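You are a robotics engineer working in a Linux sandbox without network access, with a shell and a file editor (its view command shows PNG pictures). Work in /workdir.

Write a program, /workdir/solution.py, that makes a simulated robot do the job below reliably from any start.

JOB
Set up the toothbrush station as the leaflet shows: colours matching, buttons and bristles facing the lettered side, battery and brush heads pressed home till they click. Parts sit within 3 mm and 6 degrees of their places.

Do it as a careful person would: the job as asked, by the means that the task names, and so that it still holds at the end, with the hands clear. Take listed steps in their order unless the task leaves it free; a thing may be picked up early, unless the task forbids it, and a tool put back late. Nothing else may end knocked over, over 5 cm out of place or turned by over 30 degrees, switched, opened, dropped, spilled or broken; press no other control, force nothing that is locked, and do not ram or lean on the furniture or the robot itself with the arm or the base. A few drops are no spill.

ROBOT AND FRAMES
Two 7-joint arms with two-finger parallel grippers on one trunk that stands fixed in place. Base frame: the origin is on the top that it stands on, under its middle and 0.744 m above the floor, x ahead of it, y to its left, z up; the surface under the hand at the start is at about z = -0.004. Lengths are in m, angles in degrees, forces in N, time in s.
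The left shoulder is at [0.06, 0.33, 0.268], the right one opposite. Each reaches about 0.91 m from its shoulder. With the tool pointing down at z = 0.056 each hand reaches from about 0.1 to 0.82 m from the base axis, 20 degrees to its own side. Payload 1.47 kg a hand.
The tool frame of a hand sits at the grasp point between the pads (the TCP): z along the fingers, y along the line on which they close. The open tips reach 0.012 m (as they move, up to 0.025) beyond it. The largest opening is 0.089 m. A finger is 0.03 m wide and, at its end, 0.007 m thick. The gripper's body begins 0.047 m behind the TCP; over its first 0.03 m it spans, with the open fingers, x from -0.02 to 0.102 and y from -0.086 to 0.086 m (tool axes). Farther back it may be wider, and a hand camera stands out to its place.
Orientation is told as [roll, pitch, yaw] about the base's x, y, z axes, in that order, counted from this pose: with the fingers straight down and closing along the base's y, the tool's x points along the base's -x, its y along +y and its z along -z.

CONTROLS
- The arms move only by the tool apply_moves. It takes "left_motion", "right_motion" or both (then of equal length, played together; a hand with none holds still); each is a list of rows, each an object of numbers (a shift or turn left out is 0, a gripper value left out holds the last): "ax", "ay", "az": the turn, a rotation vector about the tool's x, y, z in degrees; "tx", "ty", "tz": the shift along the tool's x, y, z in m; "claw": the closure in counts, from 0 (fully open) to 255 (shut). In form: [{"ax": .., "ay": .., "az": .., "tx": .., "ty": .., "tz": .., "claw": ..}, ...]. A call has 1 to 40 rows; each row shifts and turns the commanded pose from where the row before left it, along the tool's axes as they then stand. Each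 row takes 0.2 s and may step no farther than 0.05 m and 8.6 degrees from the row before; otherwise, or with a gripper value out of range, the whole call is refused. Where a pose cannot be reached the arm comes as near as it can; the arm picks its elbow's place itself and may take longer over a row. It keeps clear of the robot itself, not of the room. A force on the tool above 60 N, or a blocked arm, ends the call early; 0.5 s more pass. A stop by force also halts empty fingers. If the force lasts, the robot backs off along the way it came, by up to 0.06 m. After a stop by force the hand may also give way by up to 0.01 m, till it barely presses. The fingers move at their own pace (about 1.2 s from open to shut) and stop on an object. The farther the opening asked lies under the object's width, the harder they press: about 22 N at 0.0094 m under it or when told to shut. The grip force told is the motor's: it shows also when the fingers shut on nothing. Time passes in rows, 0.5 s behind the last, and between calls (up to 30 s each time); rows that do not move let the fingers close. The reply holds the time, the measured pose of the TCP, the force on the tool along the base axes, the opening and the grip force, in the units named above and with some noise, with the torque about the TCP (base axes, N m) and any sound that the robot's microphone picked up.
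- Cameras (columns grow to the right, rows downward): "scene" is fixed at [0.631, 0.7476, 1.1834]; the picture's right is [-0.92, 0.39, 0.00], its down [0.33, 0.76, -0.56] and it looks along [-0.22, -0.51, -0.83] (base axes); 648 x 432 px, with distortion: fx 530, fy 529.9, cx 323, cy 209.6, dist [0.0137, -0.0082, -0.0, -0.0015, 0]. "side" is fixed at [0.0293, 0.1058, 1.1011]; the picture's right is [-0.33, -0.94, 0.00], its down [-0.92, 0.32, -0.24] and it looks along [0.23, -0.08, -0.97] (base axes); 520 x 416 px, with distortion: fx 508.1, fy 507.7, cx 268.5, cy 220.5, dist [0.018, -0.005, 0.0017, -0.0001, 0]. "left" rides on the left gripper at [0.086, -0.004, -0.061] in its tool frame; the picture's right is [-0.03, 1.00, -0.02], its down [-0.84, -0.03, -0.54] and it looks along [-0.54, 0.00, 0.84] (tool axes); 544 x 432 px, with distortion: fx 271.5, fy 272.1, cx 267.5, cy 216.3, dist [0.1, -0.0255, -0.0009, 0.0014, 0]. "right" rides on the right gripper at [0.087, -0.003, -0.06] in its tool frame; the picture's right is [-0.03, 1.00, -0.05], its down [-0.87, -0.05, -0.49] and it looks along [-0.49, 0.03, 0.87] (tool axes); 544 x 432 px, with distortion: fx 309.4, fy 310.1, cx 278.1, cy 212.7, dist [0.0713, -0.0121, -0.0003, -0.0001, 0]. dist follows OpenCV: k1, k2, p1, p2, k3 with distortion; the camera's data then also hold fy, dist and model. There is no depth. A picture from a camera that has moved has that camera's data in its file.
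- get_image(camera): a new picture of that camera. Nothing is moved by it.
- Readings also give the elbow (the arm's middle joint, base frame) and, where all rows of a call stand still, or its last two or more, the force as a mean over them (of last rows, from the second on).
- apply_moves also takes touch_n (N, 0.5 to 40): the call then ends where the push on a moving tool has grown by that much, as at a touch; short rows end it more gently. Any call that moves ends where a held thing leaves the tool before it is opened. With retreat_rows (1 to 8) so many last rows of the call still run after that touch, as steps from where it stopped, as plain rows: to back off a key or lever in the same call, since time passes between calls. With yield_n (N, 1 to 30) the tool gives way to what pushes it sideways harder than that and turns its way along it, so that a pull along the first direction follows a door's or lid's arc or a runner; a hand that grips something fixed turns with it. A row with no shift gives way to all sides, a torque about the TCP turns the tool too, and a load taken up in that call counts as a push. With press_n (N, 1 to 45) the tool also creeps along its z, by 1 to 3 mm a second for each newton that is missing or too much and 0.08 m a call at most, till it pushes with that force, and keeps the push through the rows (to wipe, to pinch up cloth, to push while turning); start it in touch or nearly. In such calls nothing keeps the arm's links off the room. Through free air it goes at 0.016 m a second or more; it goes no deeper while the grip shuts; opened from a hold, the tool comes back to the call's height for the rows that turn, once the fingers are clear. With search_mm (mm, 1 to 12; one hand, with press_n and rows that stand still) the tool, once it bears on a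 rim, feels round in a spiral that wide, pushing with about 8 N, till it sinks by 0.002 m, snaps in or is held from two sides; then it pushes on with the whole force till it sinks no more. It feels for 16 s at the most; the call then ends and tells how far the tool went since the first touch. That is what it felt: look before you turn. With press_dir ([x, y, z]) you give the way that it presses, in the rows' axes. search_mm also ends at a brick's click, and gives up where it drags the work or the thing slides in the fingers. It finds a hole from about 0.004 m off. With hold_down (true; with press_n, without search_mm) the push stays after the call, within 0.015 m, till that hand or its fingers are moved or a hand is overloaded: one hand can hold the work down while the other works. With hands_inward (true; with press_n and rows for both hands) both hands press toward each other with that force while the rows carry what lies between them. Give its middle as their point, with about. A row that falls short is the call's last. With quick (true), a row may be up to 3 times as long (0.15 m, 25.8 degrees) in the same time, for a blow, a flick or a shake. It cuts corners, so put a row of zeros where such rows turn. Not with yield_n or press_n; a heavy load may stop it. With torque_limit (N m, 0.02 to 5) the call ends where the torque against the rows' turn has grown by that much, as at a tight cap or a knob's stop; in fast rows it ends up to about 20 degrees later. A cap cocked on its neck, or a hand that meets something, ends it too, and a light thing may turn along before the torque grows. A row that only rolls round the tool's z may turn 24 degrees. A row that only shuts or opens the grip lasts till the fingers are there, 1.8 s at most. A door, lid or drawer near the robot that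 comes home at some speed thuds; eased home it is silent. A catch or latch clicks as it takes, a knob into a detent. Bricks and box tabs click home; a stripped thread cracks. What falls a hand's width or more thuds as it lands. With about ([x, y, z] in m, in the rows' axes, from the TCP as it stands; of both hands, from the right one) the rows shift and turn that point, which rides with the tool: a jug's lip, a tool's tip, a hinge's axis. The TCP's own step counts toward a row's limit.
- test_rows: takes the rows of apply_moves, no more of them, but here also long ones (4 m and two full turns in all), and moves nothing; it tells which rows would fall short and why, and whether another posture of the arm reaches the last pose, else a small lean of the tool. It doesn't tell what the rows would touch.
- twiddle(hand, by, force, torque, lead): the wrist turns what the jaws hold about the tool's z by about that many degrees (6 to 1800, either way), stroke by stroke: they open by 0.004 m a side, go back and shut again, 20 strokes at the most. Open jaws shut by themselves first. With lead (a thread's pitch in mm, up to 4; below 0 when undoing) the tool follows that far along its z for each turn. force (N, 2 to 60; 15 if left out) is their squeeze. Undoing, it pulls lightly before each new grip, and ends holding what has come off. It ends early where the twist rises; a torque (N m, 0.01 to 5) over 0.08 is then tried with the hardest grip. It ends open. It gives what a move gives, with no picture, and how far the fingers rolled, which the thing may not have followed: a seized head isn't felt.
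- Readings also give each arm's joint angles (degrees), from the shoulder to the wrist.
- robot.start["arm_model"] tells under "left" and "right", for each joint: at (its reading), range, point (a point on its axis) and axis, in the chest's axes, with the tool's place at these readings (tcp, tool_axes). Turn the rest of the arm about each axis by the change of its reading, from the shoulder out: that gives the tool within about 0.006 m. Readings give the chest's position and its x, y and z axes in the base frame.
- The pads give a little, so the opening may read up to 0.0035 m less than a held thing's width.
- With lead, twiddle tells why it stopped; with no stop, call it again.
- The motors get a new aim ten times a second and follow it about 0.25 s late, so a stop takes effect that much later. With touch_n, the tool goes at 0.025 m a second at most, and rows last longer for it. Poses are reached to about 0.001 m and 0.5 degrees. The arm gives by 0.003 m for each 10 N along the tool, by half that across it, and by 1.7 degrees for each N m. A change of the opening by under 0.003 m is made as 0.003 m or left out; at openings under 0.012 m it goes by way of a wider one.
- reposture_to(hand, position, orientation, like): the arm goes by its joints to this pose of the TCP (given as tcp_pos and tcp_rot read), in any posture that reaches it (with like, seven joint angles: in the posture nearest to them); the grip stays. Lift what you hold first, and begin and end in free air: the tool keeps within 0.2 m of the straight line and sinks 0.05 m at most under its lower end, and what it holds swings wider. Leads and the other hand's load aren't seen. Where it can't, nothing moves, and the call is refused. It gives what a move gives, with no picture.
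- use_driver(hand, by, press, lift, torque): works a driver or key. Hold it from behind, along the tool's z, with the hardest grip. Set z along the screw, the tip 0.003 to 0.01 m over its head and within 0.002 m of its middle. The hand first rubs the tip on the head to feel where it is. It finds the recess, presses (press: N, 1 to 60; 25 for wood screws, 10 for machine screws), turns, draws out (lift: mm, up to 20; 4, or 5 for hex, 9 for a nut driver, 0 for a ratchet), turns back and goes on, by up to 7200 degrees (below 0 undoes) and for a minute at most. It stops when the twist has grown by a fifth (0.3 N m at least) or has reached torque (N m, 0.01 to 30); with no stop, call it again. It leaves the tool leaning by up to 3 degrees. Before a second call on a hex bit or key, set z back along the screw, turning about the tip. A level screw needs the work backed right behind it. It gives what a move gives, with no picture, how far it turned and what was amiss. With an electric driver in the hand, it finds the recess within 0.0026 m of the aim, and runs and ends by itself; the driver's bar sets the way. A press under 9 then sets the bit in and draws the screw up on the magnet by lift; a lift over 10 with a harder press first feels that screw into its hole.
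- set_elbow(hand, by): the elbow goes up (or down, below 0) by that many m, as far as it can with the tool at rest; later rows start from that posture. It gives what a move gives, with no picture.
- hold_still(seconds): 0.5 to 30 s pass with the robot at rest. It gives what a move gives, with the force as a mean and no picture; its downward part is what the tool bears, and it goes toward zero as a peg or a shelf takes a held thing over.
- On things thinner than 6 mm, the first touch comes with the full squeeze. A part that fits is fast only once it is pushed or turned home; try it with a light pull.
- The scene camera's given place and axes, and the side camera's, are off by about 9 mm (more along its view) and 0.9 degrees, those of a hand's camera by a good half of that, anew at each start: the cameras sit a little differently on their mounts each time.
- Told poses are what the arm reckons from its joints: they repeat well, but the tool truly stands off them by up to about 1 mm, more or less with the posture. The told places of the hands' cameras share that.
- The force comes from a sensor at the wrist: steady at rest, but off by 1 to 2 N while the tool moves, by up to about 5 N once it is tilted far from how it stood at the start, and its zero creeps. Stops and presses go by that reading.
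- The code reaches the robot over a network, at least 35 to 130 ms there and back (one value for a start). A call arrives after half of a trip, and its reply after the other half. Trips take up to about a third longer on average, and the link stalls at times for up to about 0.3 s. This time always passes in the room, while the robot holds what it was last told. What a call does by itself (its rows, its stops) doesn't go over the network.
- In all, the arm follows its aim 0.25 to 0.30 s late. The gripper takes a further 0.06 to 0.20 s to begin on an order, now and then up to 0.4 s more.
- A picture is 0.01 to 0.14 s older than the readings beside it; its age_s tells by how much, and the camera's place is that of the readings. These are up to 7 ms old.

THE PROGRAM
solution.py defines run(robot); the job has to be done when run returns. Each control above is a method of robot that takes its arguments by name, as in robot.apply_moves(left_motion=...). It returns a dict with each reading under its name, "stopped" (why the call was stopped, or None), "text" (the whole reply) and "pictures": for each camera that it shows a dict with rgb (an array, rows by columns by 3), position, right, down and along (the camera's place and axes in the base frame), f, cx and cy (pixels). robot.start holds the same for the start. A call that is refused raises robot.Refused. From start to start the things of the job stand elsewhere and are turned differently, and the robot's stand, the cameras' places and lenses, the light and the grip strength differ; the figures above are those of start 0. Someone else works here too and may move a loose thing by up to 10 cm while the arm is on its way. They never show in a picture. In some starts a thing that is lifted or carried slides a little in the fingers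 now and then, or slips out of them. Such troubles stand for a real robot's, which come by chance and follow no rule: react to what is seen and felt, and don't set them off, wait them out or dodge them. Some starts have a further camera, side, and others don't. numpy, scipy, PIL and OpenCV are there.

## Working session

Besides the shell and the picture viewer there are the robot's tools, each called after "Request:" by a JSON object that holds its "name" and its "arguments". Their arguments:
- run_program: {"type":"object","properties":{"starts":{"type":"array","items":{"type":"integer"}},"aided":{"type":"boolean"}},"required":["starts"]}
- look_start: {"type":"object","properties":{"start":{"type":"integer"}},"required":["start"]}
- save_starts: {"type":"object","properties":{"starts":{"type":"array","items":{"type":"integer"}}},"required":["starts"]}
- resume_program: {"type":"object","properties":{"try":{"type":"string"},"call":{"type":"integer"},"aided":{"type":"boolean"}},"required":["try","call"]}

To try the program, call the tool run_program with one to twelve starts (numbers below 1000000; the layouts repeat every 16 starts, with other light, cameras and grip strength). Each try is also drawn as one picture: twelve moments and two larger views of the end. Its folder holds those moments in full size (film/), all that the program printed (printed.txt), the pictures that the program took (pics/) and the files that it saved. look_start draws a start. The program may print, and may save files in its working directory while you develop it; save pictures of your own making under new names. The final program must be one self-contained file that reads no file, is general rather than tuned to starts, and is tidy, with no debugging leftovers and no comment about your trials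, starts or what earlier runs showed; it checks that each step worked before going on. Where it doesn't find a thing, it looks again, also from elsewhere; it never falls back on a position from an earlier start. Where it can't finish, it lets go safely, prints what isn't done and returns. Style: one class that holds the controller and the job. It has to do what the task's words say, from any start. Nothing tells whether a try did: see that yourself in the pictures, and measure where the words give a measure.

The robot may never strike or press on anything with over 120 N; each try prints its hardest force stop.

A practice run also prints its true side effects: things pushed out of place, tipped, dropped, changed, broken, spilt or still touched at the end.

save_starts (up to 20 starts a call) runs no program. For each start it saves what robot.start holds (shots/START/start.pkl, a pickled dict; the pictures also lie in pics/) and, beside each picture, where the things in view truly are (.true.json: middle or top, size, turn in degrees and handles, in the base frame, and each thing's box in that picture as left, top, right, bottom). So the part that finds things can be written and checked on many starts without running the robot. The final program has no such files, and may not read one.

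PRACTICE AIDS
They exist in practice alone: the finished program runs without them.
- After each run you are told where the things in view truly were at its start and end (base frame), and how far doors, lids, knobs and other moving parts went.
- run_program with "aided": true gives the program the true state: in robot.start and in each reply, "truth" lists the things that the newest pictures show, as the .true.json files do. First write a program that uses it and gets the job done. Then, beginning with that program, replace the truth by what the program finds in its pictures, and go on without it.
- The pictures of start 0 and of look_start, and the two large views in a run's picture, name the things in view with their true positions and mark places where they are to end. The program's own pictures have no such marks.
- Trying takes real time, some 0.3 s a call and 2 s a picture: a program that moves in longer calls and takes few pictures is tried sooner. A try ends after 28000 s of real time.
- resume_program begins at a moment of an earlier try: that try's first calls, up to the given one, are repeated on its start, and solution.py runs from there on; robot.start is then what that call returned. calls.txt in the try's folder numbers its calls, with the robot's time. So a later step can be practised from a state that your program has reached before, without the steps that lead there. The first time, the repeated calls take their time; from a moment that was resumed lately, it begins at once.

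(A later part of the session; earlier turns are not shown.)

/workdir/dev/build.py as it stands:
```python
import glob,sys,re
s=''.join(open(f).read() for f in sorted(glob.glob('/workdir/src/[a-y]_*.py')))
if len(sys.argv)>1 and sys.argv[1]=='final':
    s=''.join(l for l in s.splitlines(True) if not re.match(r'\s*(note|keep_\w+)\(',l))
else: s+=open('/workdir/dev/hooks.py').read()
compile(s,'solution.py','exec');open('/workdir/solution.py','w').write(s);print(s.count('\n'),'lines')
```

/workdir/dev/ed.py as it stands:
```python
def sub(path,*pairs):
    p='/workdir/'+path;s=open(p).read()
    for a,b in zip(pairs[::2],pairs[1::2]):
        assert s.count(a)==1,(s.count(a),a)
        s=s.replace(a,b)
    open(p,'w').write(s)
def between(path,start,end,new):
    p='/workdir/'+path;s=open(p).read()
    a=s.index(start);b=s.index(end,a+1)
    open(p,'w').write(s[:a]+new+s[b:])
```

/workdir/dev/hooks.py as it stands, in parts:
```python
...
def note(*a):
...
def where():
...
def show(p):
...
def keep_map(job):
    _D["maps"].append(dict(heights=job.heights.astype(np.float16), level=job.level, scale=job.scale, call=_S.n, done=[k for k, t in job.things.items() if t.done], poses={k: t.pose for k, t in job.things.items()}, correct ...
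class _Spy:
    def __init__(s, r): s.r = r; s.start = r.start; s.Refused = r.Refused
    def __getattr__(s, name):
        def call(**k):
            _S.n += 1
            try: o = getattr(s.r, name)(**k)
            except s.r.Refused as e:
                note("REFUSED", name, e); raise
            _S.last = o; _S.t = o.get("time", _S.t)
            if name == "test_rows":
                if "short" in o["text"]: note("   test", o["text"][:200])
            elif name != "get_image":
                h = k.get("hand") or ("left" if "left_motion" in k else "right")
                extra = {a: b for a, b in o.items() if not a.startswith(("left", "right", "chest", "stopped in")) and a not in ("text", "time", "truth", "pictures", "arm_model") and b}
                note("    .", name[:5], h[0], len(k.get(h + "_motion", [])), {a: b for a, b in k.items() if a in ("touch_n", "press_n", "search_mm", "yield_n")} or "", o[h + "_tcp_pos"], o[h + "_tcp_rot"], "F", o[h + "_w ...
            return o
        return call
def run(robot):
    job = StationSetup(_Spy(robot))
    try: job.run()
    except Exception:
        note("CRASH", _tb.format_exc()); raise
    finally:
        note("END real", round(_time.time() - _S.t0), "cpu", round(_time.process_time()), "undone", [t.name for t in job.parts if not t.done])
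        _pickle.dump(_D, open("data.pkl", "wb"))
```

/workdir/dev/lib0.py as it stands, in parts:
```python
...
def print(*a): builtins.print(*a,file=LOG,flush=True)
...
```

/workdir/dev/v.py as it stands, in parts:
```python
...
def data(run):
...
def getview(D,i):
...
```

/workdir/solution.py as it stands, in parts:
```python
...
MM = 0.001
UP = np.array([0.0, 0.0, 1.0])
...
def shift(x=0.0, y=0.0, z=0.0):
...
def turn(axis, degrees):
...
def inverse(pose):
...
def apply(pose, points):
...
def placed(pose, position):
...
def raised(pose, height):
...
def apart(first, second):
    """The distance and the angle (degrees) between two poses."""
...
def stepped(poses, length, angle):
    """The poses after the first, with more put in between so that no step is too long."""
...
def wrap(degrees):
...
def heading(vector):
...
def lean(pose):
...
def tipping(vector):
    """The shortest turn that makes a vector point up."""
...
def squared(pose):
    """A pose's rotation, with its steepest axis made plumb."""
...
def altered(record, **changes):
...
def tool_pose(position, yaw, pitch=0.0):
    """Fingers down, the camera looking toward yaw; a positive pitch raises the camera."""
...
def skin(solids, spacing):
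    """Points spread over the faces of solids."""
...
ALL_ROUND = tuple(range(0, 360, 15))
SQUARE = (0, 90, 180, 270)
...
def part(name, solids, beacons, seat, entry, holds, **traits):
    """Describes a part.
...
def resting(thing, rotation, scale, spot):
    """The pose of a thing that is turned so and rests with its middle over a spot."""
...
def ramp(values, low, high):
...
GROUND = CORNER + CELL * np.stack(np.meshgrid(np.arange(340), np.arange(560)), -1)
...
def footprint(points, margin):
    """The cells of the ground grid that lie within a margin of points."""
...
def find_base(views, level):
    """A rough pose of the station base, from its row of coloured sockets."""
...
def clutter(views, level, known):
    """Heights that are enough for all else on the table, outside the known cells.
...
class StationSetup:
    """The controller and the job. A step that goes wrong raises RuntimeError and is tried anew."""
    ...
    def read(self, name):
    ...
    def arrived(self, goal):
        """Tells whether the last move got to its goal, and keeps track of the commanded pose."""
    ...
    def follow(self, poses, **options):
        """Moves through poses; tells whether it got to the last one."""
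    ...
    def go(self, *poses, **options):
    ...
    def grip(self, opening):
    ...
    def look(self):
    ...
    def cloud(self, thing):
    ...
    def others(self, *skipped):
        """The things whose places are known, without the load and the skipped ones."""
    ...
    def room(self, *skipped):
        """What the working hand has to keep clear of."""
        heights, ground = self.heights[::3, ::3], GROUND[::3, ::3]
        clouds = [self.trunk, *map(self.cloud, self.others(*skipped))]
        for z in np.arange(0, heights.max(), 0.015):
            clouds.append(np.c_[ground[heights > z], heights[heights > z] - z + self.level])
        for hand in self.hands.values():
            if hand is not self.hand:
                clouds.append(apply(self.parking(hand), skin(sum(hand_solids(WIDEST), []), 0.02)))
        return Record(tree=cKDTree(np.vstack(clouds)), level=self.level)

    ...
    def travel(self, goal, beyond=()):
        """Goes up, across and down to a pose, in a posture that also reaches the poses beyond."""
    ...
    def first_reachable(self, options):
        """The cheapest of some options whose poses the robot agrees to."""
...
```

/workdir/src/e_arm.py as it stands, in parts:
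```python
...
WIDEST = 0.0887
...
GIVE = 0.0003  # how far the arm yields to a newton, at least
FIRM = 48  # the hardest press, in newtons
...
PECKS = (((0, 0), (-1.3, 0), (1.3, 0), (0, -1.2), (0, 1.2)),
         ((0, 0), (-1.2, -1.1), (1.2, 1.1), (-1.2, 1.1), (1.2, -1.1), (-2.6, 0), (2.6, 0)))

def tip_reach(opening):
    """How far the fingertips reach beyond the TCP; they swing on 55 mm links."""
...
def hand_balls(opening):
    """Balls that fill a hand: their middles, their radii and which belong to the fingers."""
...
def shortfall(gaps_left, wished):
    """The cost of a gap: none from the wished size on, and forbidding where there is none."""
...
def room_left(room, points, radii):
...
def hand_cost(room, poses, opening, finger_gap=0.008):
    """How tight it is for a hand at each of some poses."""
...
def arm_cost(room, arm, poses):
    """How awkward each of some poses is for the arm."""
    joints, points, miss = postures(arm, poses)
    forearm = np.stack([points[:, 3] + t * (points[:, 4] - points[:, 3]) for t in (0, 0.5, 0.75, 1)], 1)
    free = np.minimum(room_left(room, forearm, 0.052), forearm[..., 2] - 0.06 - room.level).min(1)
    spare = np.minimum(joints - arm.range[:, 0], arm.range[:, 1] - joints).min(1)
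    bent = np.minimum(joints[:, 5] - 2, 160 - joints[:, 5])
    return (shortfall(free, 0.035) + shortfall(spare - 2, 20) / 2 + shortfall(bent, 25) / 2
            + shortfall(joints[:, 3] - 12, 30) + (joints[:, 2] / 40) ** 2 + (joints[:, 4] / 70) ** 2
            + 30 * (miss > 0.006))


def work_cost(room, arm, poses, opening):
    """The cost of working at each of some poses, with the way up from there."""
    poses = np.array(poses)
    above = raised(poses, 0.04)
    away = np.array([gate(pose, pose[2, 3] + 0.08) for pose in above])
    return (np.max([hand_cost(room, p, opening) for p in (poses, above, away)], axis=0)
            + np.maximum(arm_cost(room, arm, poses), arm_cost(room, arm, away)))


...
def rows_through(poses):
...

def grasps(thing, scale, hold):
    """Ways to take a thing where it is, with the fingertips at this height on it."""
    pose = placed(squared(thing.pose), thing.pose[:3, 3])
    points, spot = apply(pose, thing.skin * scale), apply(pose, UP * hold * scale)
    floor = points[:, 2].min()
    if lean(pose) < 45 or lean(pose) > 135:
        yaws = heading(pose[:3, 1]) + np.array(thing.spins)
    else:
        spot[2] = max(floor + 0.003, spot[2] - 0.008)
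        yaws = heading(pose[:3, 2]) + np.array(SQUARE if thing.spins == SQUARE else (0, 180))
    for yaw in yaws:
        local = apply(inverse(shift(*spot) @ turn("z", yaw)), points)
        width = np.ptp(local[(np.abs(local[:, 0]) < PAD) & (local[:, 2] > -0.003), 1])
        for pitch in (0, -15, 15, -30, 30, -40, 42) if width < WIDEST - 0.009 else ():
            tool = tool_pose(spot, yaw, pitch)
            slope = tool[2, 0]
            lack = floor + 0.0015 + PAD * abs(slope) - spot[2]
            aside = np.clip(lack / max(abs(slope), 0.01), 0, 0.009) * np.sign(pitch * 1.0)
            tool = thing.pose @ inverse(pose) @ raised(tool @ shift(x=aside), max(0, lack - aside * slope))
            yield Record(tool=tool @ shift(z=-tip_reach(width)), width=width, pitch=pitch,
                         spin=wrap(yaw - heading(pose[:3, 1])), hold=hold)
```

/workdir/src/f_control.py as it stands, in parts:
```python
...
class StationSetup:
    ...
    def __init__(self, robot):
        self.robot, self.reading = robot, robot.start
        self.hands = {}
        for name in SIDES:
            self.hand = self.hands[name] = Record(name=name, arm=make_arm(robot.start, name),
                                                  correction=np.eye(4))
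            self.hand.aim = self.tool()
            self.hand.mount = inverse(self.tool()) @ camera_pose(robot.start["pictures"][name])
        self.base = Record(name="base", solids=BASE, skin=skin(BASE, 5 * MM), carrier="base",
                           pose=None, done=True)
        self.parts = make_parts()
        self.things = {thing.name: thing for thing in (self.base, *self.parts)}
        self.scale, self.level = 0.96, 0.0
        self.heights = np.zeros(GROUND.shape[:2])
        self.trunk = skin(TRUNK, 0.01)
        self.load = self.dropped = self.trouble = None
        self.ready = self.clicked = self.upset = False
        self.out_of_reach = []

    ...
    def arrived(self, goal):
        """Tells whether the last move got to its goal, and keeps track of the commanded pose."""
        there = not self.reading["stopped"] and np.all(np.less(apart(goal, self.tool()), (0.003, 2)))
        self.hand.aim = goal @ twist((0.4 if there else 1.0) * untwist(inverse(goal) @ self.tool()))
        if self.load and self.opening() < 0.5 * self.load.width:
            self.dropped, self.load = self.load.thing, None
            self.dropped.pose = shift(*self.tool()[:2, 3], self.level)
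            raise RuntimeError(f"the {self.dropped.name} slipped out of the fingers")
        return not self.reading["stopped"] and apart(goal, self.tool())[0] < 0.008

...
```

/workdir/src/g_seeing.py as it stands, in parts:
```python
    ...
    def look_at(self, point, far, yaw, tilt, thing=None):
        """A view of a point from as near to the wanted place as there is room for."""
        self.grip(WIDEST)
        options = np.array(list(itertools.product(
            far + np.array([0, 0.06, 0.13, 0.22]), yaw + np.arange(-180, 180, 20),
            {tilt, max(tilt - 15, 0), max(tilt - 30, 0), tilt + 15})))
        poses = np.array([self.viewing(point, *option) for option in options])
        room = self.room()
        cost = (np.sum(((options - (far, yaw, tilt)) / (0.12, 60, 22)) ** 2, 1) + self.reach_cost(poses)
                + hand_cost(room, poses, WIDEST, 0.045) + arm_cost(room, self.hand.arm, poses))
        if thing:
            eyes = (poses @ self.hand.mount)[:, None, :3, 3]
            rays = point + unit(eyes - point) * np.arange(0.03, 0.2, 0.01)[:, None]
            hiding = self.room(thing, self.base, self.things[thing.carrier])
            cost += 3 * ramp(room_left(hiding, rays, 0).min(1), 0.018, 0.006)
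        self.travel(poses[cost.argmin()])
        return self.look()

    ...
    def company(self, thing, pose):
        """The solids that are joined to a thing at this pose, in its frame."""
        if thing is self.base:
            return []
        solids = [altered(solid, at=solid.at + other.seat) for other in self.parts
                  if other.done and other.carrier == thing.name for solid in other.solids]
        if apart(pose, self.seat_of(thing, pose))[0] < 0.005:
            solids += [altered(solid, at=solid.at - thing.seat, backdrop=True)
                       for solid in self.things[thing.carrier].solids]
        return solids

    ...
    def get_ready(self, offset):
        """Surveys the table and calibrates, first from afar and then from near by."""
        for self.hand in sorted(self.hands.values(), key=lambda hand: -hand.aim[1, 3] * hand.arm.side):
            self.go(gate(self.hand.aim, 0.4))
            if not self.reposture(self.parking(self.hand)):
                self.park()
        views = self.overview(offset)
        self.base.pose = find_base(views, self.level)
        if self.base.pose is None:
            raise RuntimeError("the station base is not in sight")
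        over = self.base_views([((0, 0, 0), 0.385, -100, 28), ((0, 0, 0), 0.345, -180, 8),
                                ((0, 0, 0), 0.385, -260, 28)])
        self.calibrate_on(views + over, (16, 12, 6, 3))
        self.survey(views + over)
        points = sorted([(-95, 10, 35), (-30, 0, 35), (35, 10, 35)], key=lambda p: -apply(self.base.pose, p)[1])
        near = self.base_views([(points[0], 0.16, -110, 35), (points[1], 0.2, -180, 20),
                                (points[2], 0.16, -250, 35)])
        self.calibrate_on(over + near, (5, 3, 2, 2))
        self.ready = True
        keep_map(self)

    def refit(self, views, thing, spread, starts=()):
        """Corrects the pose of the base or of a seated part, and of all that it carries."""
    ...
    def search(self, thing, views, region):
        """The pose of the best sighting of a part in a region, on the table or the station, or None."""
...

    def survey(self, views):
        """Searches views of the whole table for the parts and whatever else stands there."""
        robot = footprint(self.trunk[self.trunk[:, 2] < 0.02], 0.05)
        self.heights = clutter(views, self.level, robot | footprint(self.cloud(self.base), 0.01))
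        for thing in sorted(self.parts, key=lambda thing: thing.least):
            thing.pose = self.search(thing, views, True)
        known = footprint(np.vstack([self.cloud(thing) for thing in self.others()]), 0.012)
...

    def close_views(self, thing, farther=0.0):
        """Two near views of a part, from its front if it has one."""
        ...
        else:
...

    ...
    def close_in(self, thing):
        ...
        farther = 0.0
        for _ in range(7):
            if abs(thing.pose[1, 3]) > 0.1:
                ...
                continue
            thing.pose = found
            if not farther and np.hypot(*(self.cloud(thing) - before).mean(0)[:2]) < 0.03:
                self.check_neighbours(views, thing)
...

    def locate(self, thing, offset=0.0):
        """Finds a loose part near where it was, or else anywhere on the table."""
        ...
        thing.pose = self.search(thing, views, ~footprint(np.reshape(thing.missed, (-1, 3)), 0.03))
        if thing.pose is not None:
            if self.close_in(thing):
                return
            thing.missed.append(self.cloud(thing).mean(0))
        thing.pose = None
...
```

```bash
cd /workdir && cat > /tmp/e.py <<'E'
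import sys; sys.path.insert(0,'/workdir/dev')
from ed import *
sub('src/g_seeing.py','sorted(self.hands.values(), key=lambda hand: -hand.aim[1, 3] * hand.arm.side):','self.hands.values():',
'''0.03))
        if thing.pose is not None:
''','''0.03))
        if thing.pose is not None:
            self.map_clutter(views)
''','''        self.survey(views + over)
''','''        self.map_clutter(views + over)
        for thing in sorted(self.parts, key=lambda thing: thing.least):
            thing.pose = self.search(thing, views + over, True)
        self.map_clutter(views + over)
''')
between('src/g_seeing.py','    def survey(','    def close_views','''    def map_clutter(self, views):
        """Maps what else stands on the table, from views of all of it."""
        robot = footprint(self.trunk[self.trunk[:, 2] < 0.02], 0.05)
        kit = footprint(np.vstack([self.cloud(thing) for thing in self.others()]), 0.012)
        self.heights = clutter(views, self.level, robot | kit)
        keep_map(self)

''')
E
python /tmp/e.py; cat > src/h_job.py <<'E'
    # ------------------------------------------------------------ choosing moves

    def seats(self, thing):
        """The poses in which a part is home."""
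        place = apply(self.things[thing.carrier].pose, thing.seat * self.scale)
        return [placed(self.base.pose, place) @ turn("z", spin) for spin in thing.twins]

    def seat_of(self, thing, near):
        return max(self.seats(thing), key=lambda pose: np.sum(pose[:3, :3] * near[:3, :3]))

    def on_seat(self, thing, pose):
        """Tells whether a part with this pose stands in its seat or on its rim."""
        if pose is None or not self.things[thing.carrier].done or lean(pose) > 30:
            return False
        return np.hypot(*(pose - self.seat_of(thing, pose))[:2, 3]) < 0.006

    def picks(self, thing, room):
        """The grasps for which there is room, the best first."""
        length, picks = thing.skin[:, 2].max(), []
        lying = length * np.array([0.55, 0.68, 0.42] if length > 0.06 else [0.5])
        holds = thing.holds if lean(thing.pose) < 45 else lying
        for (rank, hold), play in itertools.product(enumerate(holds), (0.018, 0.009)):
            options = list(grasps(thing, self.scale, hold))
            for width in {round(grasp.width, 2) for grasp in options}:
                group = [grasp for grasp in options if round(grasp.width, 2) == width]
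                opening = min(group[0].width + play, WIDEST)
                costs, rolls = work_cost(room, self.hand.arm, [grasp.tool for grasp in group], opening)
                for grasp, cost, roll in zip(group, costs, rolls):
                    blind = 1.5 * ramp(abs(grasp.spin), 25, 75) * (len(thing.twins) == 1 and holds is not lying)
                    cost += blind + (grasp.pitch / 25) ** 2 + 0.6 * rank + 20 * width - 50 * (play - 0.018)
                    picks.append(altered(grasp, thing=thing, opening=opening, cost=cost, roll=roll,
                                         poses=[grasp.tool]))
        return sorted((pick for pick in picks if pick.cost < 20), key=lambda pick: pick.cost)

    def moves(self, thing, room, picks, goals):
        """Each pick paired with each goal of the part, with their cost."""
        moves = []
        for width in {round(pick.width, 3) for pick in picks}:
            group = [(pick, goal, goal @ inverse(thing.pose) @ pick.tool)
                     for pick in picks if round(pick.width, 3) == width for goal in goals]
            group = [option for option in group if points_down(option[2])]
            if group:
                costs, rolls = work_cost(room, self.hand.arm, [tool for _, _, tool in group], width + 0.009)
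                moves += [altered(pick, goal=goal, poses=[pick.tool, tool],
                                  cost=pick.cost + cost + ((roll - pick.roll) / 200) ** 2)
                          for (pick, goal, tool), cost, roll in zip(group, costs, rolls)]
        return moves

    def free_places(self, thing, room, rotation):
        """Poses on the table for a part that is tipped so, with much room and in good reach."""
        grid = GROUND[::8, ::8].reshape(-1, 2)
        grid = grid[(grid[:, 0] > 0.14) & (grid[:, 0] < 0.6) & (np.abs(grid[:, 1]) < 0.5)]
        free = room_left(room, np.c_[grid, np.full(len(grid), self.level + 0.015)], 0)
        merit = (free - 0.15 * np.abs(np.linalg.norm(grid - self.hand.arm.points[0, :2], axis=1) - 0.32)
                 - 0.08 * np.linalg.norm(grid - thing.pose[:2, 3], axis=1))
        merit[free < 0.055] = -1
        places = []
        while len(places) < 6 and merit.max() > -1:
            places.append((*grid[merit.argmax()], self.level))
            merit[np.linalg.norm(grid - places[-1][:2], axis=1) < 0.09] = -1
        return [resting(thing, turn("z", yaw) @ rotation, self.scale, place)
                for place in places for yaw in range(0, 360, 20)]

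    def home_move(self, thing):
        """The best move of a standing part into its seat, or None; a box goes by its broad faces."""
        if lean(thing.pose) > 45:
            return None
        room, seats = self.room(thing), self.seats(thing)
        picks = [pick for pick in self.picks(thing, room) if thing.spins != SQUARE or pick.width < 0.028]
        return self.first_reachable(self.moves(thing, room, picks[:500 // len(seats)], seats))

    def aside_move(self, thing):
        """The best move of a part into the open, and onto its foot if that can be done."""
        room, rotations = self.room(thing), [squared(thing.pose)]
        picks = self.picks(thing, room)
        if lean(thing.pose) > 45:
            rotations.insert(0, tipping(rotations[0][:3, 2 if lean(thing.pose) < 135 else 1]) @ rotations[0])
        for rotation in rotations:
            able = [pick for pick in picks if points_down(rotation @ inverse(thing.pose) @ pick.tool)]
            move = self.first_reachable(self.moves(thing, room, able[:6], self.free_places(thing, room, rotation)))
            if move and (move.cost < 9 or rotation is rotations[-1] or picks[0].cost < 1.5):
                return move
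        raise RuntimeError(f"there is no room to take the {thing.name}")

    def blocker(self, thing, pose):
        """The other part that leaves too little room to grip a part at this pose, if there is one."""
        def tightness(*away):
            picks = self.picks(altered(thing, pose=pose), self.room(thing, *away))
            return (picks[0].cost if picks else 30) + sum(5 + 8 * other.done for other in away)

        middle = apply(pose, thing.skin.mean(0) * self.scale)
        burdened = {other.carrier for other in self.parts if other.done}
        near = [other for other in self.others(thing, self.base) if other.name != thing.carrier
                and not other.clicked and other.name not in burdened
                and np.hypot(*(self.cloud(other).mean(0) - middle)[:2]) < 0.12]
        best, least = None, tightness()
        for other in near if least > 6 else ():
            if (cost := tightness(other)) < least:
                best, least = other, cost
        return best

    # ------------------------------------------------------------ handling parts

    def seize(self, pick):
        """Grips a part after a last look at it."""
        thing, tips = pick.thing, apply(pick.tool, UP * tip_reach(pick.width))
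        rise = self.cloud(thing)[:, 2].max() - tips[2] + 0.02
        note("PLAN", thing.name, "cost", round(pick.cost, 1), "pitch", pick.pitch, "spin", round(pick.spin), "open", round(pick.opening, 3), show(getattr(pick, "goal", None)))
        self.grip(pick.opening)
        self.travel(raised(pick.tool, rise), [pick.tool])
        turning = 3 * (thing.twins != ALL_ROUND or lean(thing.pose) > 45)
        fit = self.fit([self.look()], thing, thing.pose, (1.5, 1.5, 0, 0, 0, turning))
        if fit.quality < 0.3:
            raise RuntimeError(f"the {thing.name} is no longer where it was")
        tool = fit.pose @ inverse(thing.pose) @ pick.tool
        thing.pose = fit.pose
        self.go(raised(tool, rise - 0.008), tool, touch_n=6)
        self.grip(0)
        note("gripped", round(pick.width, 4), self.opening())
        if not -0.007 < self.opening() - pick.width < 0.005 or self.opening() < 0.003:
            raise RuntimeError(f"the fingers did not close on the {thing.name}")
        pose = inverse(placed(tool, self.tool()[:3, 3])) @ thing.pose
        pose = shift(y=-apply(pose, UP * pick.hold * self.scale)[1]) @ pose
        self.load = Record(thing=thing, pose=pose, width=self.opening(), rise=rise)

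    def take(self, pick):
        """Grips a part and lifts it clear."""
        self.seize(pick)
        thing = pick.thing
        thing.done = False
        self.go(raised(self.hand.aim, 0.03 + thing.entry * self.on_seat(thing, thing.pose)))

    def let_go(self):
        """Opens the fingers a little and draws them up from the part."""
        load, self.load = self.load, None
        load.thing.pose = self.tool() @ load.pose
        self.grip(load.width + 0.013)
        self.go(raised(self.hand.aim, load.rise))

    def lower(self, goal, force):
        """Goes slowly toward a pose, until it bears with a force, and eases off."""
        self.follow(stepped([self.hand.aim, goal], 0.0015, 1), touch_n=force)
        if not self.reading["stopped"] and self.tool()[2, 3] - goal[2, 3] > 0.002:
            self.hand.aim = goal
            self.follow([self.tool()])

    def watch_load(self, view):
        """Sees how the load sits in the fingers, where it may have slid."""
        load, yaw = self.load, heading(view.tool[:3, 1]) - 90
        pads, before = apply(inverse(load.pose), UP * 0.015), view.tool @ load.pose
        rolls = 3 * (load.thing.spins == ALL_ROUND != load.thing.twins)
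        firm, slid = (self.fit([view], load.thing, before, spread, pads, yaw)
                      for spread in ((1, 0.7, 0, 0, 1, rolls), (3, 0.7, 4, 0, 4, rolls)))
        has_slid = slid.quality > firm.quality + 0.07 and apart(before, slid.pose)[0] > 0.002
        fit = slid if has_slid else firm
        if fit.quality > 0.15:
            load.pose = inverse(view.tool) @ fit.pose

    def set_down(self, goal):
        """Puts the load on the table, in a given pose."""
        tool = goal @ inverse(self.load.pose)
        self.travel(raised(tool, 0.025), [tool])
        self.watch_load(self.look())
        tool = goal @ inverse(self.load.pose)
        self.go(raised(tool, 0.012))
        self.lower(raised(tool, -0.005), 2.5)
        self.let_go()

    def set_aside(self, thing):
        """Moves a part that has just been located into the open, or first what is in its way."""
        other = self.blocker(thing, thing.pose) or self.blocker(thing, self.seats(thing)[0])
        if other and not other.done:
            self.locate(other)
        move = self.aside_move(other or thing)
        self.take(move)
        self.set_down(move.goal)

    def align(self, thing):
        """Looks at the load and at its seat; returns the pose of the tool that seats it."""
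        view, carrier = self.look(), self.things[thing.carrier]
        self.watch_load(view)
        spread = (2, 2, 0, 0, 0, 0.5) if carrier is self.base else (1, 1, 0, 0, 0, 0)
        under = self.fit([view], carrier, carrier.pose, spread, thing.seat * self.scale)
        if under.quality < 0.22 and under.share > 0.1:
            self.upset = True
            raise RuntimeError(f"the seat of the {thing.name} has moved")
        carrier.pose = under.pose
        return self.seat_of(thing, view.tool @ self.load.pose) @ inverse(self.load.pose)

    def peck(self, thing, tool, offsets):
        """Lowers the load, each time a little elsewhere; tells whether it got past the rim."""
        gap = thing.entry * self.scale + 0.002
        for along, across in offsets:
            aim = shift(*(along * np.cross(tool[:3, 1], UP) + across * tool[:3, 1]) * MM) @ tool
            self.go(raised(self.hand.aim, 0.002), raised(aim, gap + 0.003))
            self.lower(raised(aim, -0.003), 4)
            gap = self.tool()[2, 3] - tool[2, 3]
            note("GAP", thing.name, (along, across), round(gap * 1000, 1))
            if gap < thing.inside * self.scale or self.clicked:
                if gap > 0.002 and not thing.clicks:
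                    self.lower(raised(self.hand.aim, -gap - 0.003), 5)
                return True
        return False

    def feel_round(self, thing, tool):
        """Bears lightly on a rim and feels round for the way in; tells whether the load sank in."""
        self.play([{"tx": 0.0}] * 8, press_n=8, search_mm=4, press_dir=(-self.hand.aim[2, :3]).tolist())
        self.arrived(self.tool())
        note("GAP2", thing.name, ((self.tool() - tool)[:3, 3] * 1000).round(1))
        return self.tool()[2, 3] - tool[2, 3] < thing.inside * self.scale or self.clicked

    def press_home(self, tool):
        """Presses straight down, ever harder, till something clicks or the tool is past a pose."""
        first, start, rest = self.hand.aim, self.tool(), self.read("wrist_force")
        for _ in range(25):
            force = self.read("wrist_force") - rest
            if self.clicked or force[2] > FIRM or self.tool()[2, 3] < tool[2, 3] - 0.005:
                break
            aside = force[:2] * GIVE / 2 - (self.tool() - start)[:2, 3]
            aim = shift(*aside, -min((FIRM + 4 - force[2]) * GIVE, 0.003)) @ self.hand.aim
            self.play(rows_through([self.hand.aim, aim]))
            self.hand.aim = self.tool() if self.reading["stopped"] else aim
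        note("PRESS", self.clicked, (self.read("wrist_force") - rest).round(), ((self.tool() - tool)[:3, 3] * 1000).round(1))
        self.follow([raised(first, self.tool()[2, 3] - first[2, 3])])

    def press_on_top(self, thing):
        """Presses a part home with the shut fingertips."""
        top = apply(self.seat_of(thing, thing.pose), UP * thing.skin[:, 2].max() * self.scale)
        yaw = heading(-self.hand.aim[:3, 0])
        turns = np.array(list(itertools.product((0, -90, 90, 180), (0, -15, 15))))
        tools = [tool_pose(top, yaw + spin, pitch) @ shift(z=-tip_reach(0)) for spin, pitch in turns]
        costs = work_cost(self.room(thing), self.hand.arm, tools, 0)[0] + np.abs(turns) @ (0.01, 0.2)
        tool = tools[costs.argmin()]
        self.travel(raised(tool, 0.03), [tool])
        self.grip(0)
        self.lower(raised(tool, -0.003), 3)
        self.press_home(tool)
        self.go(raised(tool, 0.03))

    def insert(self, thing, goal):
        """Brings the load over its seat, lowers it in and presses it home if it has to click."""
        hover = thing.entry * self.scale + 0.011
        tool = goal @ inverse(self.load.pose)
        self.travel(raised(tool, hover), [tool])
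        self.clicked = False
        for offsets in PECKS:
            tool = self.align(thing)
            if apart(raised(tool, hover), self.tool())[0] > 0.0025:
                self.go(raised(tool, hover))
                tool = self.align(thing)
            if self.peck(thing, tool, offsets) or (offsets is PECKS[-1] and self.feel_round(thing, tool)):
                break
            self.go(raised(self.hand.aim, 0.008), raised(tool, hover))
        else:
            raise RuntimeError(f"the {thing.name} does not go in")
        if thing.clicks:
            self.press_home(tool)
        self.let_go()
        if thing.clicks and not self.clicked:
            self.press_on_top(thing)
        thing.clicked = thing.clicks and self.clicked

    def straighten(self, thing):
        """Turns a seated handle till it faces the front; if it has its head, then by that."""
        held = next((other for other in self.parts if other.clicked and other.carrier == thing.name), thing)
        change = placed(self.seat_of(thing, thing.pose), thing.pose[:3, 3]) @ inverse(thing.pose)
        pick = self.first_reachable(self.picks(held, self.room(held)))
        if pick is None:
            raise RuntimeError(f"there is no room to turn the {thing.name}")
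        self.seize(pick)
        self.go(change @ self.hand.aim)
        self.let_go()

    # ------------------------------------------------------------ checking

    def judge(self, views, thing):
        """Finds a part on its seat in some views and tells whether it is down in it."""
        self.refit(views, self.base, (2, 2, 0, 0, 0, 0.5))
        if thing.carrier != "base":
            self.refit(views, self.things[thing.carrier], (1, 1, 0, 0, 0, 0))
        seat = self.seats(thing)[0]
        starts = [seat, raised(seat, thing.entry / 3), raised(seat, thing.entry)]
        starts += [seat @ turn("z", yaw) for yaw in range(30, 360, 30) if len(thing.twins) == 1]
        fits = [self.fit(views, thing, start, (1.5, 1.5, 2, 1, 1, 6 * (thing.twins != ALL_ROUND)))
                for start in starts]
        fit = max(fits, key=lambda fit: fit.quality + 0.05 * (fit is fits[0]))
        off = (fit.pose - seat)[:3, 3]
        note("CHECK", thing.name, round(fit.quality, 2), (off * 1000).round(1), round(lean(fit.pose), 1), round(wrap(heading(fit.pose[:3, 0]) - heading(seat[:3, 0])), 1))
        if fit.quality < 0.3:
            thing.pose = shift(*seat[:2, 3] + 0.01, self.level)
            return False
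        is_down = np.hypot(*off[:2]) < 0.0028 and abs(off[2]) < 0.0035 and lean(fit.pose) < 4
        thing.pose = placed(squared(fit.pose), (*fit.pose[:2, 3], seat[2, 3])) if is_down else fit.pose
        return is_down

    def inspect(self, thing):
        """Looks whether a part is home, in doubt a second time; tells how far it is turned amiss."""
        views = []
        for farther in (0.0, 0.04):
            thing.pose, thing.done = self.seats(thing)[0], True
            views += self.close_views(thing, farther)
            thing.done = self.judge(views, thing)
            if thing.clicked and not thing.done:
                thing.pose, thing.done = self.seats(thing)[0], True
            amiss = apart(thing.pose, self.seat_of(thing, thing.pose))[1]
            if thing.done and (amiss < 3.5 or thing.spins != ALL_ROUND or len(thing.twins) > 1):
                return 0.0
        return amiss * thing.done

    def check(self, thing):
        """Inspects a part, and turns it if it is home but does not face the front."""
        for _ in range(3):
            if not self.inspect(thing):
                return
            self.straighten(thing)
        thing.done = self.inspect(thing) < 6 and thing.done

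    def review(self):
        """Finds the station again and checks what stands loose on it."""
        middle = apply(self.base.pose, UP * 0.03)
        yaw = heading(-self.hand.aim[:3, 0])
        views = [self.look_at(middle, 0.38, yaw + spin, 20) for spin in (0, 60, -60)]
        self.refit(views, self.base, (6, 6, 0, 0, 0, 3), [find_base(views, self.level)])
        for thing in self.parts:
            if thing.done and thing.carrier == "base" and not thing.clicked:
                self.check(thing)
        self.upset = False

    # ------------------------------------------------------------ the job

    def free_hand(self):
        """After a step has gone wrong: puts any load down in the open and lifts the hand."""
        if self.load:
            self.go(raised(self.hand.aim, np.clip(0.3 - self.hand.aim[2, 3], 0.001, 0.04)))
            thing, room = self.load.thing, self.room()
            thing.pose = self.hand.aim @ self.load.pose
            hold = Record(tool=self.hand.aim, width=self.load.width, cost=0, roll=self.read("joint angles")[6])
            move = self.first_reachable(
                self.moves(thing, room, [hold], self.free_places(thing, room, squared(thing.pose))))
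            if move is None:
                raise RuntimeError(f"there is no room to put the {thing.name} down")
            self.set_down(move.goal)
        else:
            self.grip(self.opening() + 0.012)
            self.follow([raised(self.hand.aim, np.clip(0.3 - self.hand.aim[2, 3], 0.001, 0.06))])

    def recover(self, thing, offset):
        """Finds a part that has fallen, and takes it off the station if it lies there."""
        station = footprint(self.cloud(self.base), 0.004)
        if thing.pose is not None and (footprint(self.cloud(thing), 0.12) & station).any():
            self.upset = True
            if self.on_seat(thing, thing.pose):
                self.check(thing)
        if not self.on_seat(thing, thing.pose):
            self.locate(thing, offset)
        if (footprint(self.cloud(thing), 0) & station).any() and not self.on_seat(thing, thing.pose):
            self.set_aside(thing)
        else:
            self.dropped = None

    def move_on(self, thing, offset):
        """Finds a part and makes the next move toward its seat."""
        if not self.on_seat(thing, thing.pose):
            self.locate(thing, offset)
        if self.on_seat(thing, thing.pose):
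            self.check(thing)
            if thing.done or not self.on_seat(thing, thing.pose):
                return
        move = self.home_move(thing)
        if move is None or (move.cost > 8 and self.blocker(thing, thing.pose)):
            self.set_aside(thing)
            return
        self.take(move)
        self.insert(thing, move.goal)
        self.upset = thing is self.parts[-1]
        self.check(thing)

    def undone(self):
        return [thing for thing in self.parts if not thing.done]

    def step(self, offset):
        """Does the next thing that is to do; the offset shifts the places from which it searches."""
        keep_state(self)
        if self.trouble:
            self.free_hand()
            self.trouble = None
        if not self.ready:
            self.get_ready(offset)
        elif self.dropped:
            self.recover(self.dropped, offset)
        elif self.upset:
            self.review()
        else:
            self.move_on(self.undone()[0], offset)

    def attempt(self, action, *arguments):
        try:
            action(*arguments)
        except (RuntimeError, self.robot.Refused) as trouble:
            note("TROUBLE", trouble, where())
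            self.trouble = str(trouble)

    def run(self):
        fewest, fruitless = len(self.parts), 0
        while (self.undone() or self.upset) and fruitless < 20:
            self.attempt(self.step, (0, 0.04, -0.04, 0.02, -0.02)[fruitless % 5])
            fruitless = 0 if len(self.undone()) < fewest else fruitless + 1
            fewest = min(fewest, len(self.undone()))
        if self.undone():
            print("Not done:", ", ".join(thing.name for thing in self.undone()), f"({self.trouble})")
        if self.trouble:
            self.attempt(self.free_hand)
        self.attempt(self.park)


def run(robot):
    StationSetup(robot).run()
E
cat > /tmp/e.py <<'E'
import sys; sys.path.insert(0,'/workdir/dev')
from ed import *
sub('src/e_arm.py','''    """How awkward each of some poses is for the arm."""''','''    """How awkward each of some poses is for the arm, and the wrist's roll there."""''',
'''    return (shortfall(free, 0.035) +''','''    cost = (shortfall(free, 0.035) +''','''            + 30 * (miss > 0.006))
''','''            + 30 * (miss > 0.006))
    return cost, joints[:, 6]
''','''with the way up from there."""''','''with the way up from there, and the wrist's roll."""''',
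'''    return (np.max([hand_cost(room, p, opening) for p in (poses, above, away)], axis=0)
            + np.maximum(arm_cost(room, arm, poses), arm_cost(room, arm, away)))
''','''    cost, roll = arm_cost(room, arm, poses)
    tightness = np.max([hand_cost(room, p, opening) for p in (poses, above, away)], axis=0)
    return tightness + np.maximum(cost, arm_cost(room, arm, away)[0]), roll


def points_down(tool):
    """Tells whether a pose of the tool will do to put something down."""
    return lean(tool) > 117 and abs(tool[2, 1]) < 0.2
''','(-2.6, 0), (2.6, 0)))','(-2.6, 0), (2.6, 0)),\n         ((0, 0),))')
sub('src/g_seeing.py','arm_cost(room, self.hand.arm, poses))','arm_cost(room, self.hand.arm, poses)[0])',
'if apart(pose, self.seat_of(thing, pose))[0] < 0.005:','if self.on_seat(thing, pose) and apart(pose, self.seat_of(thing, pose))[0] < 0.005:')
sub('dev/hooks.py','class _Spy:','''def keep_state(job):
    import zlib
    _D.setdefault("states", {})[_S.n] = zlib.compress(_pickle.dumps(dict(
        job={k: v for k, v in vars(job).items() if k in ("scale", "level", "trouble", "ready", "upset", "out_of_reach")}, heights=job.heights.astype(np.float16),
        hand=job.hand.name, dropped=job.dropped and job.dropped.name, load=job.load and dict(vars(job.load), thing=job.load.thing.name), hands=job.hands,
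        things={k: {a: getattr(t, a) for a in ("pose", "done", "clicked", "missed") if hasattr(t, a)} for k, t in job.things.items()},
        reading={k: v for k, v in job.reading.items() if k not in ("pictures", "truth")})))
    note("STATE")
def load_state(job, blob):
    import zlib
    s = _pickle.loads(zlib.decompress(blob)); vars(job).update(s["job"]); job.heights = s["heights"].astype(float); job.hands = s["hands"]; job.hand = job.hands[s["hand"]]
    job.dropped = s["dropped"] and job.things[s["dropped"]]; job.load = s["load"] and Record(**dict(s["load"], thing=job.things[s["load"]["thing"]])); job.reading = s["reading"]
    for k, t in s["things"].items(): vars(job.things[k]).update(t)
_RESUME = None
class _Spy:''','''    job = StationSetup(_Spy(robot))
''','''    spy = _Spy(robot)
    if _RESUME:
        spy.start, blob, _S.n = _pickle.loads(_RESUME)
    job = StationSetup(spy)
    if _RESUME: load_state(job, blob)
''')
open('/workdir/dev/resume.py','w').write('''# python dev/resume.py RUN CALL : dev build that goes on from a saved state
import sys,pickle,subprocess
run,call=sys.argv[1],int(sys.argv[2]);subprocess.run(['python','/workdir/dev/build.py'])
D=pickle.load(open(f'/workdir/runs/{run}/data.pkl','rb'));s=pickle.load(open('/workdir/shots/0/start.pkl','rb'))
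for p in s['pictures'].values(): p.pop('rgb')
open('/workdir/solution.py','a').write('_RESUME = %r\\n'%pickle.dumps((s,D['states'][call],call)))
''')
E
python /tmp/e.py; python dev/build.py; python --version; python -m pyflakes solution.py 2>&1 | head
```

```text
1827 lines
Python 3.13.15
python3.13: No module named pyflakes
```

```bash
cd /workdir && cat > /tmp/e.py <<'E'
import sys; sys.path.insert(0,'/workdir/dev')
from ed import *
sub('src/f_control.py','''            self.dropped, self.load = self.load.thing, None
            self.dropped.pose = shift(*self.tool()[:2, 3], self.level)
''','''            self.load.thing.pose = shift(*(self.tool() @ self.load.pose)[:2, 3], self.level)
            self.dropped, self.load = self.load.thing, None
''','self.ready = self.clicked = self.upset = False','self.ready = self.clicked = self.upset = self.finished = False')
sub('src/g_seeing.py','for _ in range(7):','for index in range(7):','''            thing.pose = found
            if not farther and np''','''            turned = len(thing.twins) == 1 and lean(found) < 45 and apart(thing.pose, found)[1] > 30
            thing.pose = found
            if not farther and (index > 2 or not turned) and np''')
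sub('src/h_job.py','def press_home(self, tool):','def press_home(self, thing, tool):','till something clicks or','till a part clicks or',
'''        self.follow([raised(first, self.tool()[2, 3] - first[2, 3])])''','''        thing.clicked = self.clicked
        self.follow([raised(first, self.tool()[2, 3] - first[2, 3])])''',
'''        self.lower(raised(tool, -0.003), 3)
        self.press_home(tool)''','''        self.clicked = False
        self.lower(raised(tool, -0.003), 3)
        self.press_home(thing, tool)''','''            self.press_home(tool)
        self.let_go()
        if thing.clicks and not self.clicked:
            self.press_on_top(thing)
        thing.clicked = thing.clicks and self.clicked
''','''            self.press_home(thing, tool)
        self.let_go()
''','''            thing.pose, thing.done = self.seats(thing)[0], True
            views += self.close_views(thing, farther)
''','''            thing.pose = self.seats(thing)[0]
            views += self.close_views(thing, farther)
''','''        self.refit(views, self.base, (2, 2, 0, 0, 0, 0.5))
        if thing.carrier''','''        thing.done = True  # so that it is fitted along with its carrier
        self.refit(views, self.base, (2, 2, 0, 0, 0, 0.5))
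        if thing.carrier''','''        is_down = np.hypot(*off[:2]) < 0.0028 and abs(off[2]) < 0.0035 and lean(fit.pose) < 4
''','''        proud = off[2] > (0.0025 if thing.clicks else 0.004)
        is_down = np.hypot(*off[:2]) < 0.0028 and lean(fit.pose) < 4 and not proud
''','''        self.upset = thing is self.parts[-1]
''','','''        elif self.upset:
            self.review()
''','''        elif self.upset or not self.undone():
            self.review()
''','''        self.upset = False

''','''        self.upset, self.finished = False, not self.undone()

''','while (self.undone() or self.upset) and','while not self.finished and')
between('src/h_job.py','    def check(self','    def review(','''    def check(self, thing):
        """Inspects a part; in its seat it is turned to the front or pressed home, if need be."""
        for _ in range(2):
            amiss = self.inspect(thing)
            gap = (thing.pose - self.seats(thing)[0])[2, 3]
            if amiss:
                self.straighten(thing)
            elif thing.clicks and not thing.clicked and self.on_seat(thing, thing.pose) and gap < thing.inside:
                self.press_on_top(thing)
            else:
                return
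        thing.done = self.inspect(thing) < 6 and thing.done

''')
E
python /tmp/e.py; python dev/build.py; cat > /tmp/a.py <<'E'
import sys; sys.path.insert(0,'/workdir/dev')
from job import *
def T(f,*a):
    t=time.time();r=f(*a);print('   t',round(time.time()-t,1));return r
J,D=job('010_start0',2);J.ready=True;J.hand=J.hands['left']
for t in J.parts[:6]: t.done=True
g=J.things['green handle'];ov=[getview(D,i) for i in range(107,115)]
g.pose=T(J.search,g,ov,True);print(J.cloud(g).mean(0))
c=J.things['cup'];c.done=False;c.pose=T(J.search,c,ov,True)
b=T(J.blocker,g,g.pose);print(b and b.name,[(round(p.cost,1),p.pitch,p.hold) for p in J.picks(g,J.room(g))[:5]])
for t in (b or g,c):
  try: m=T(J.aside_move,t);print(m.cost,m.pitch,core.show(m.goal))
  except RuntimeError as e: print(e)
J,D=job('010_start3',6);J.ready=True;J.hand=J.hands['right']
for t in J.parts[:8]: t.done=True
h=J.things["blue handle's head"]
T(J.search,h,[getview(D,i) for i in (177,178)],footprint(J.cloud(h),.15))
T(J.search,h,[getview(D,i) for i in (179,180)],footprint(J.cloud(h),.15))
h.beacons=h.beacons[1:]
T(J.search,h,[getview(D,i) for i in (179,180)],footprint(J.cloud(h),.15))
J,D=job('010_start8',1);J.ready=True;J.hand=J.hands['right'];b=J.things['battery'];o=T(J.blocker,b,b.pose);print(o.name);m=T(J.aside_move,o);print(m.cost,core.show(m.goal))
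m=T(J.home_move,J.things['timer']);print(m.cost,m.pitch)
E
python /tmp/a.py
```

```text
1833 lines
search green handle [107, 108, 109, 110, 111, 112, 113, 114] 1.11 [0.2878 0.0834 0.0306] yaw -118.1 lean 90.0
   t 4.8
[0.2241 0.1174 0.0306]
search cup [107, 108, 109, 110, 111, 112, 113, 114] 1.19 [0.1079 0.2291 0.0238] yaw -103.5 lean 90.0
   t 0.4
   t 1.7
None []
there is no room to take the green handle
   t 3.4
5.7683963411490735 -30 [ 0.38    0.42   -0.0025] yaw 36.5 lean 0.0
search blue handle's head [177, 178] 1.15 [ 0.4004 -0.1182  0.0027] yaw -149.4 lean 90.0
   t 32.8
search blue handle's head [179, 180] 1.29 [ 0.3996 -0.1188  0.004 ] yaw -147.2 lean 93.4
   t 3.8
search blue handle's head [179, 180] 1.29 [ 0.3996 -0.1188  0.004 ] yaw -147.2 lean 93.4
   t 3.1
   t 1.5
cup
   t 7.3
1.0000006226735303 [ 0.3   -0.12  -0.001] yaw 40.0 lean 0.0
   t 4.4
3.847984531011243 -30
```

```bash
cd /workdir && cat > /tmp/a.py <<'E'
import sys; sys.path.insert(0,'/workdir/dev')
from job import *
J,D=job('010_start0',2);J.ready=True;J.hand=J.hands['left']
for t in J.parts[:6]: t.done=True
g=J.things['green handle'];ov=[getview(D,i) for i in range(107,115)]
g.pose=J.search(g,ov,True);c=J.things['cup'];c.done=False;c.pose=J.search(c,ov,True)
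print(J.base.pose[2,3],apply(inverse(J.base.pose),apply(g.pose,[[0,0,0],[0,0,.15]]))/J.scale)
for skip in ([],['floss'],['floss','timer']):
  room=J.room(g,*[J.things[n] for n in skip])
  for hold in (.05,.068,.089,.11):
    out=[]
    for x in grasps(g,J.scale,hold):
        if x.pitch not in (0,-30,30): continue
        m,r,f=hand_balls(x.width+.009);fr=room_left(room,apply(x.tool,m),r)
        out.append((x.pitch,round(fr[f].min()*1e3),round(fr[~f].min()*1e3),round(float(work_cost(room,J.hand.arm,[x.tool],x.width+.009)[0][0]))))
    print(skip,hold,out)
E
python /tmp/a.py
```

```text
search green handle [107, 108, 109, 110, 111, 112, 113, 114] 1.11 [0.2878 0.0834 0.0306] yaw -118.1 lean 90.0
search cup [107, 108, 109, 110, 111, 112, 113, 114] 1.19 [0.1079 0.2291 0.0238] yaw -103.5 lean 90.0
-7.363901155521546e-15 [[0.0053 0.0193 0.0326]
 [0.1649 0.0147 0.0326]]
[] 0.05 [(0, -3, 12, 29), (-30, -4, -11, 57), (30, -6, -11, 126), (0, -3, 18, 28), (-30, -6, -11, 126), (30, -4, -3, 85)]
[] 0.068 [(0, -3, 6, 30), (-30, -5, -11, 58), (30, -3, -12, 127), (0, -3, 6, 30), (-30, -3, -12, 127), (30, -5, 8, 34)]
[] 0.089 [(0, -5, 1, 36), (-30, -2, -8, 53), (30, -7, -4, 129), (0, -5, 1, 36), (-30, -7, -4, 129), (30, -2, 19, 28)]
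[] 0.11 [(0, -8, 1, 43), (-30, -7, 5, 37), (30, -6, 6, 90), (0, -8, 1, 43), (-30, -6, 6, 90), (30, -7, 5, 68)]
['floss'] 0.05 [(0, -3, 12, 29), (-30, -2, -11, 54), (30, -1, -11, 119), (0, -3, 18, 28), (-30, -1, -11, 119), (30, -2, -3, 82)]
['floss'] 0.068 [(0, -3, 6, 30), (-30, -3, -11, 55), (30, -3, -12, 127), (0, -3, 6, 30), (-30, -3, -12, 127), (30, -3, 8, 31)]
['floss'] 0.089 [(0, -5, 1, 36), (-30, -2, -8, 53), (30, -7, -4, 129), (0, -5, 1, 36), (-30, -7, -4, 129), (30, -2, 20, 28)]
['floss'] 0.11 [(0, -8, 1, 43), (-30, -7, 5, 37), (30, -6, 6, 90), (0, -8, 1, 43), (-30, -6, 6, 90), (30, -7, 5, 68)]
['floss', 'timer'] 0.05 [(0, -3, 12, 29), (-30, -2, -11, 54), (30, -1, 42, 91), (0, -3, 41, 28), (-30, -1, 24, 91), (30, -2, -3, 82)]
['floss', 'timer'] 0.068 [(0, -3, 15, 29), (-30, -3, -11, 55), (30, -3, 50, 99), (0, -3, 56, 28), (-30, -3, 21, 99), (30, -3, 8, 31)]
['floss', 'timer'] 0.089 [(0, -2, 25, 28), (-30, -2, -8, 53), (30, -3, 41, 97), (0, -2, 62, 27), (-30, -3, 19, 97), (30, -2, 20, 28)]
['floss', 'timer'] 0.11 [(0, -2, 40, 30), (-30, -2, 10, 28), (30, -1, 29, 81), (0, -2, 59, 30), (-30, -1, 18, 82), (30, -2, 33, 57)]
```

```bash
cd /workdir && cat > /tmp/e.py <<'E'
import sys; sys.path.insert(0,'/workdir/dev')
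from ed import *
sub('src/e_arm.py','def grasps(thing, scale, hold):','def grasps(thing, scale, hold, dip):','''with the fingertips at this height on it."""''','''with the fingertips at this height on it.

    If it lies, they dip so far under its axis.
    """''','spot[2] - 0.008)','spot[2] - dip)')
between('src/h_job.py','        length, picks = thing.skin','            for width in {round(grasp','''        picks, holds, dips = [], thing.holds, [0.008]
        if lying := lean(thing.pose) > 45:
            length = thing.skin[:, 2].max()
            holds = length * np.array([0.55, 0.68, 0.42, 0.28] if length > 0.06 else [0.5])
            dips.append(0.002)
        for (rank, (dip, hold)), play in itertools.product(enumerate(itertools.product(dips, holds)), (0.018, 0.009)):
            options = list(grasps(thing, self.scale, hold, dip))
''')
sub('src/h_job.py','holds is not lying','not lying')
E
python /tmp/e.py; python dev/build.py
```

```text
1838 lines
```

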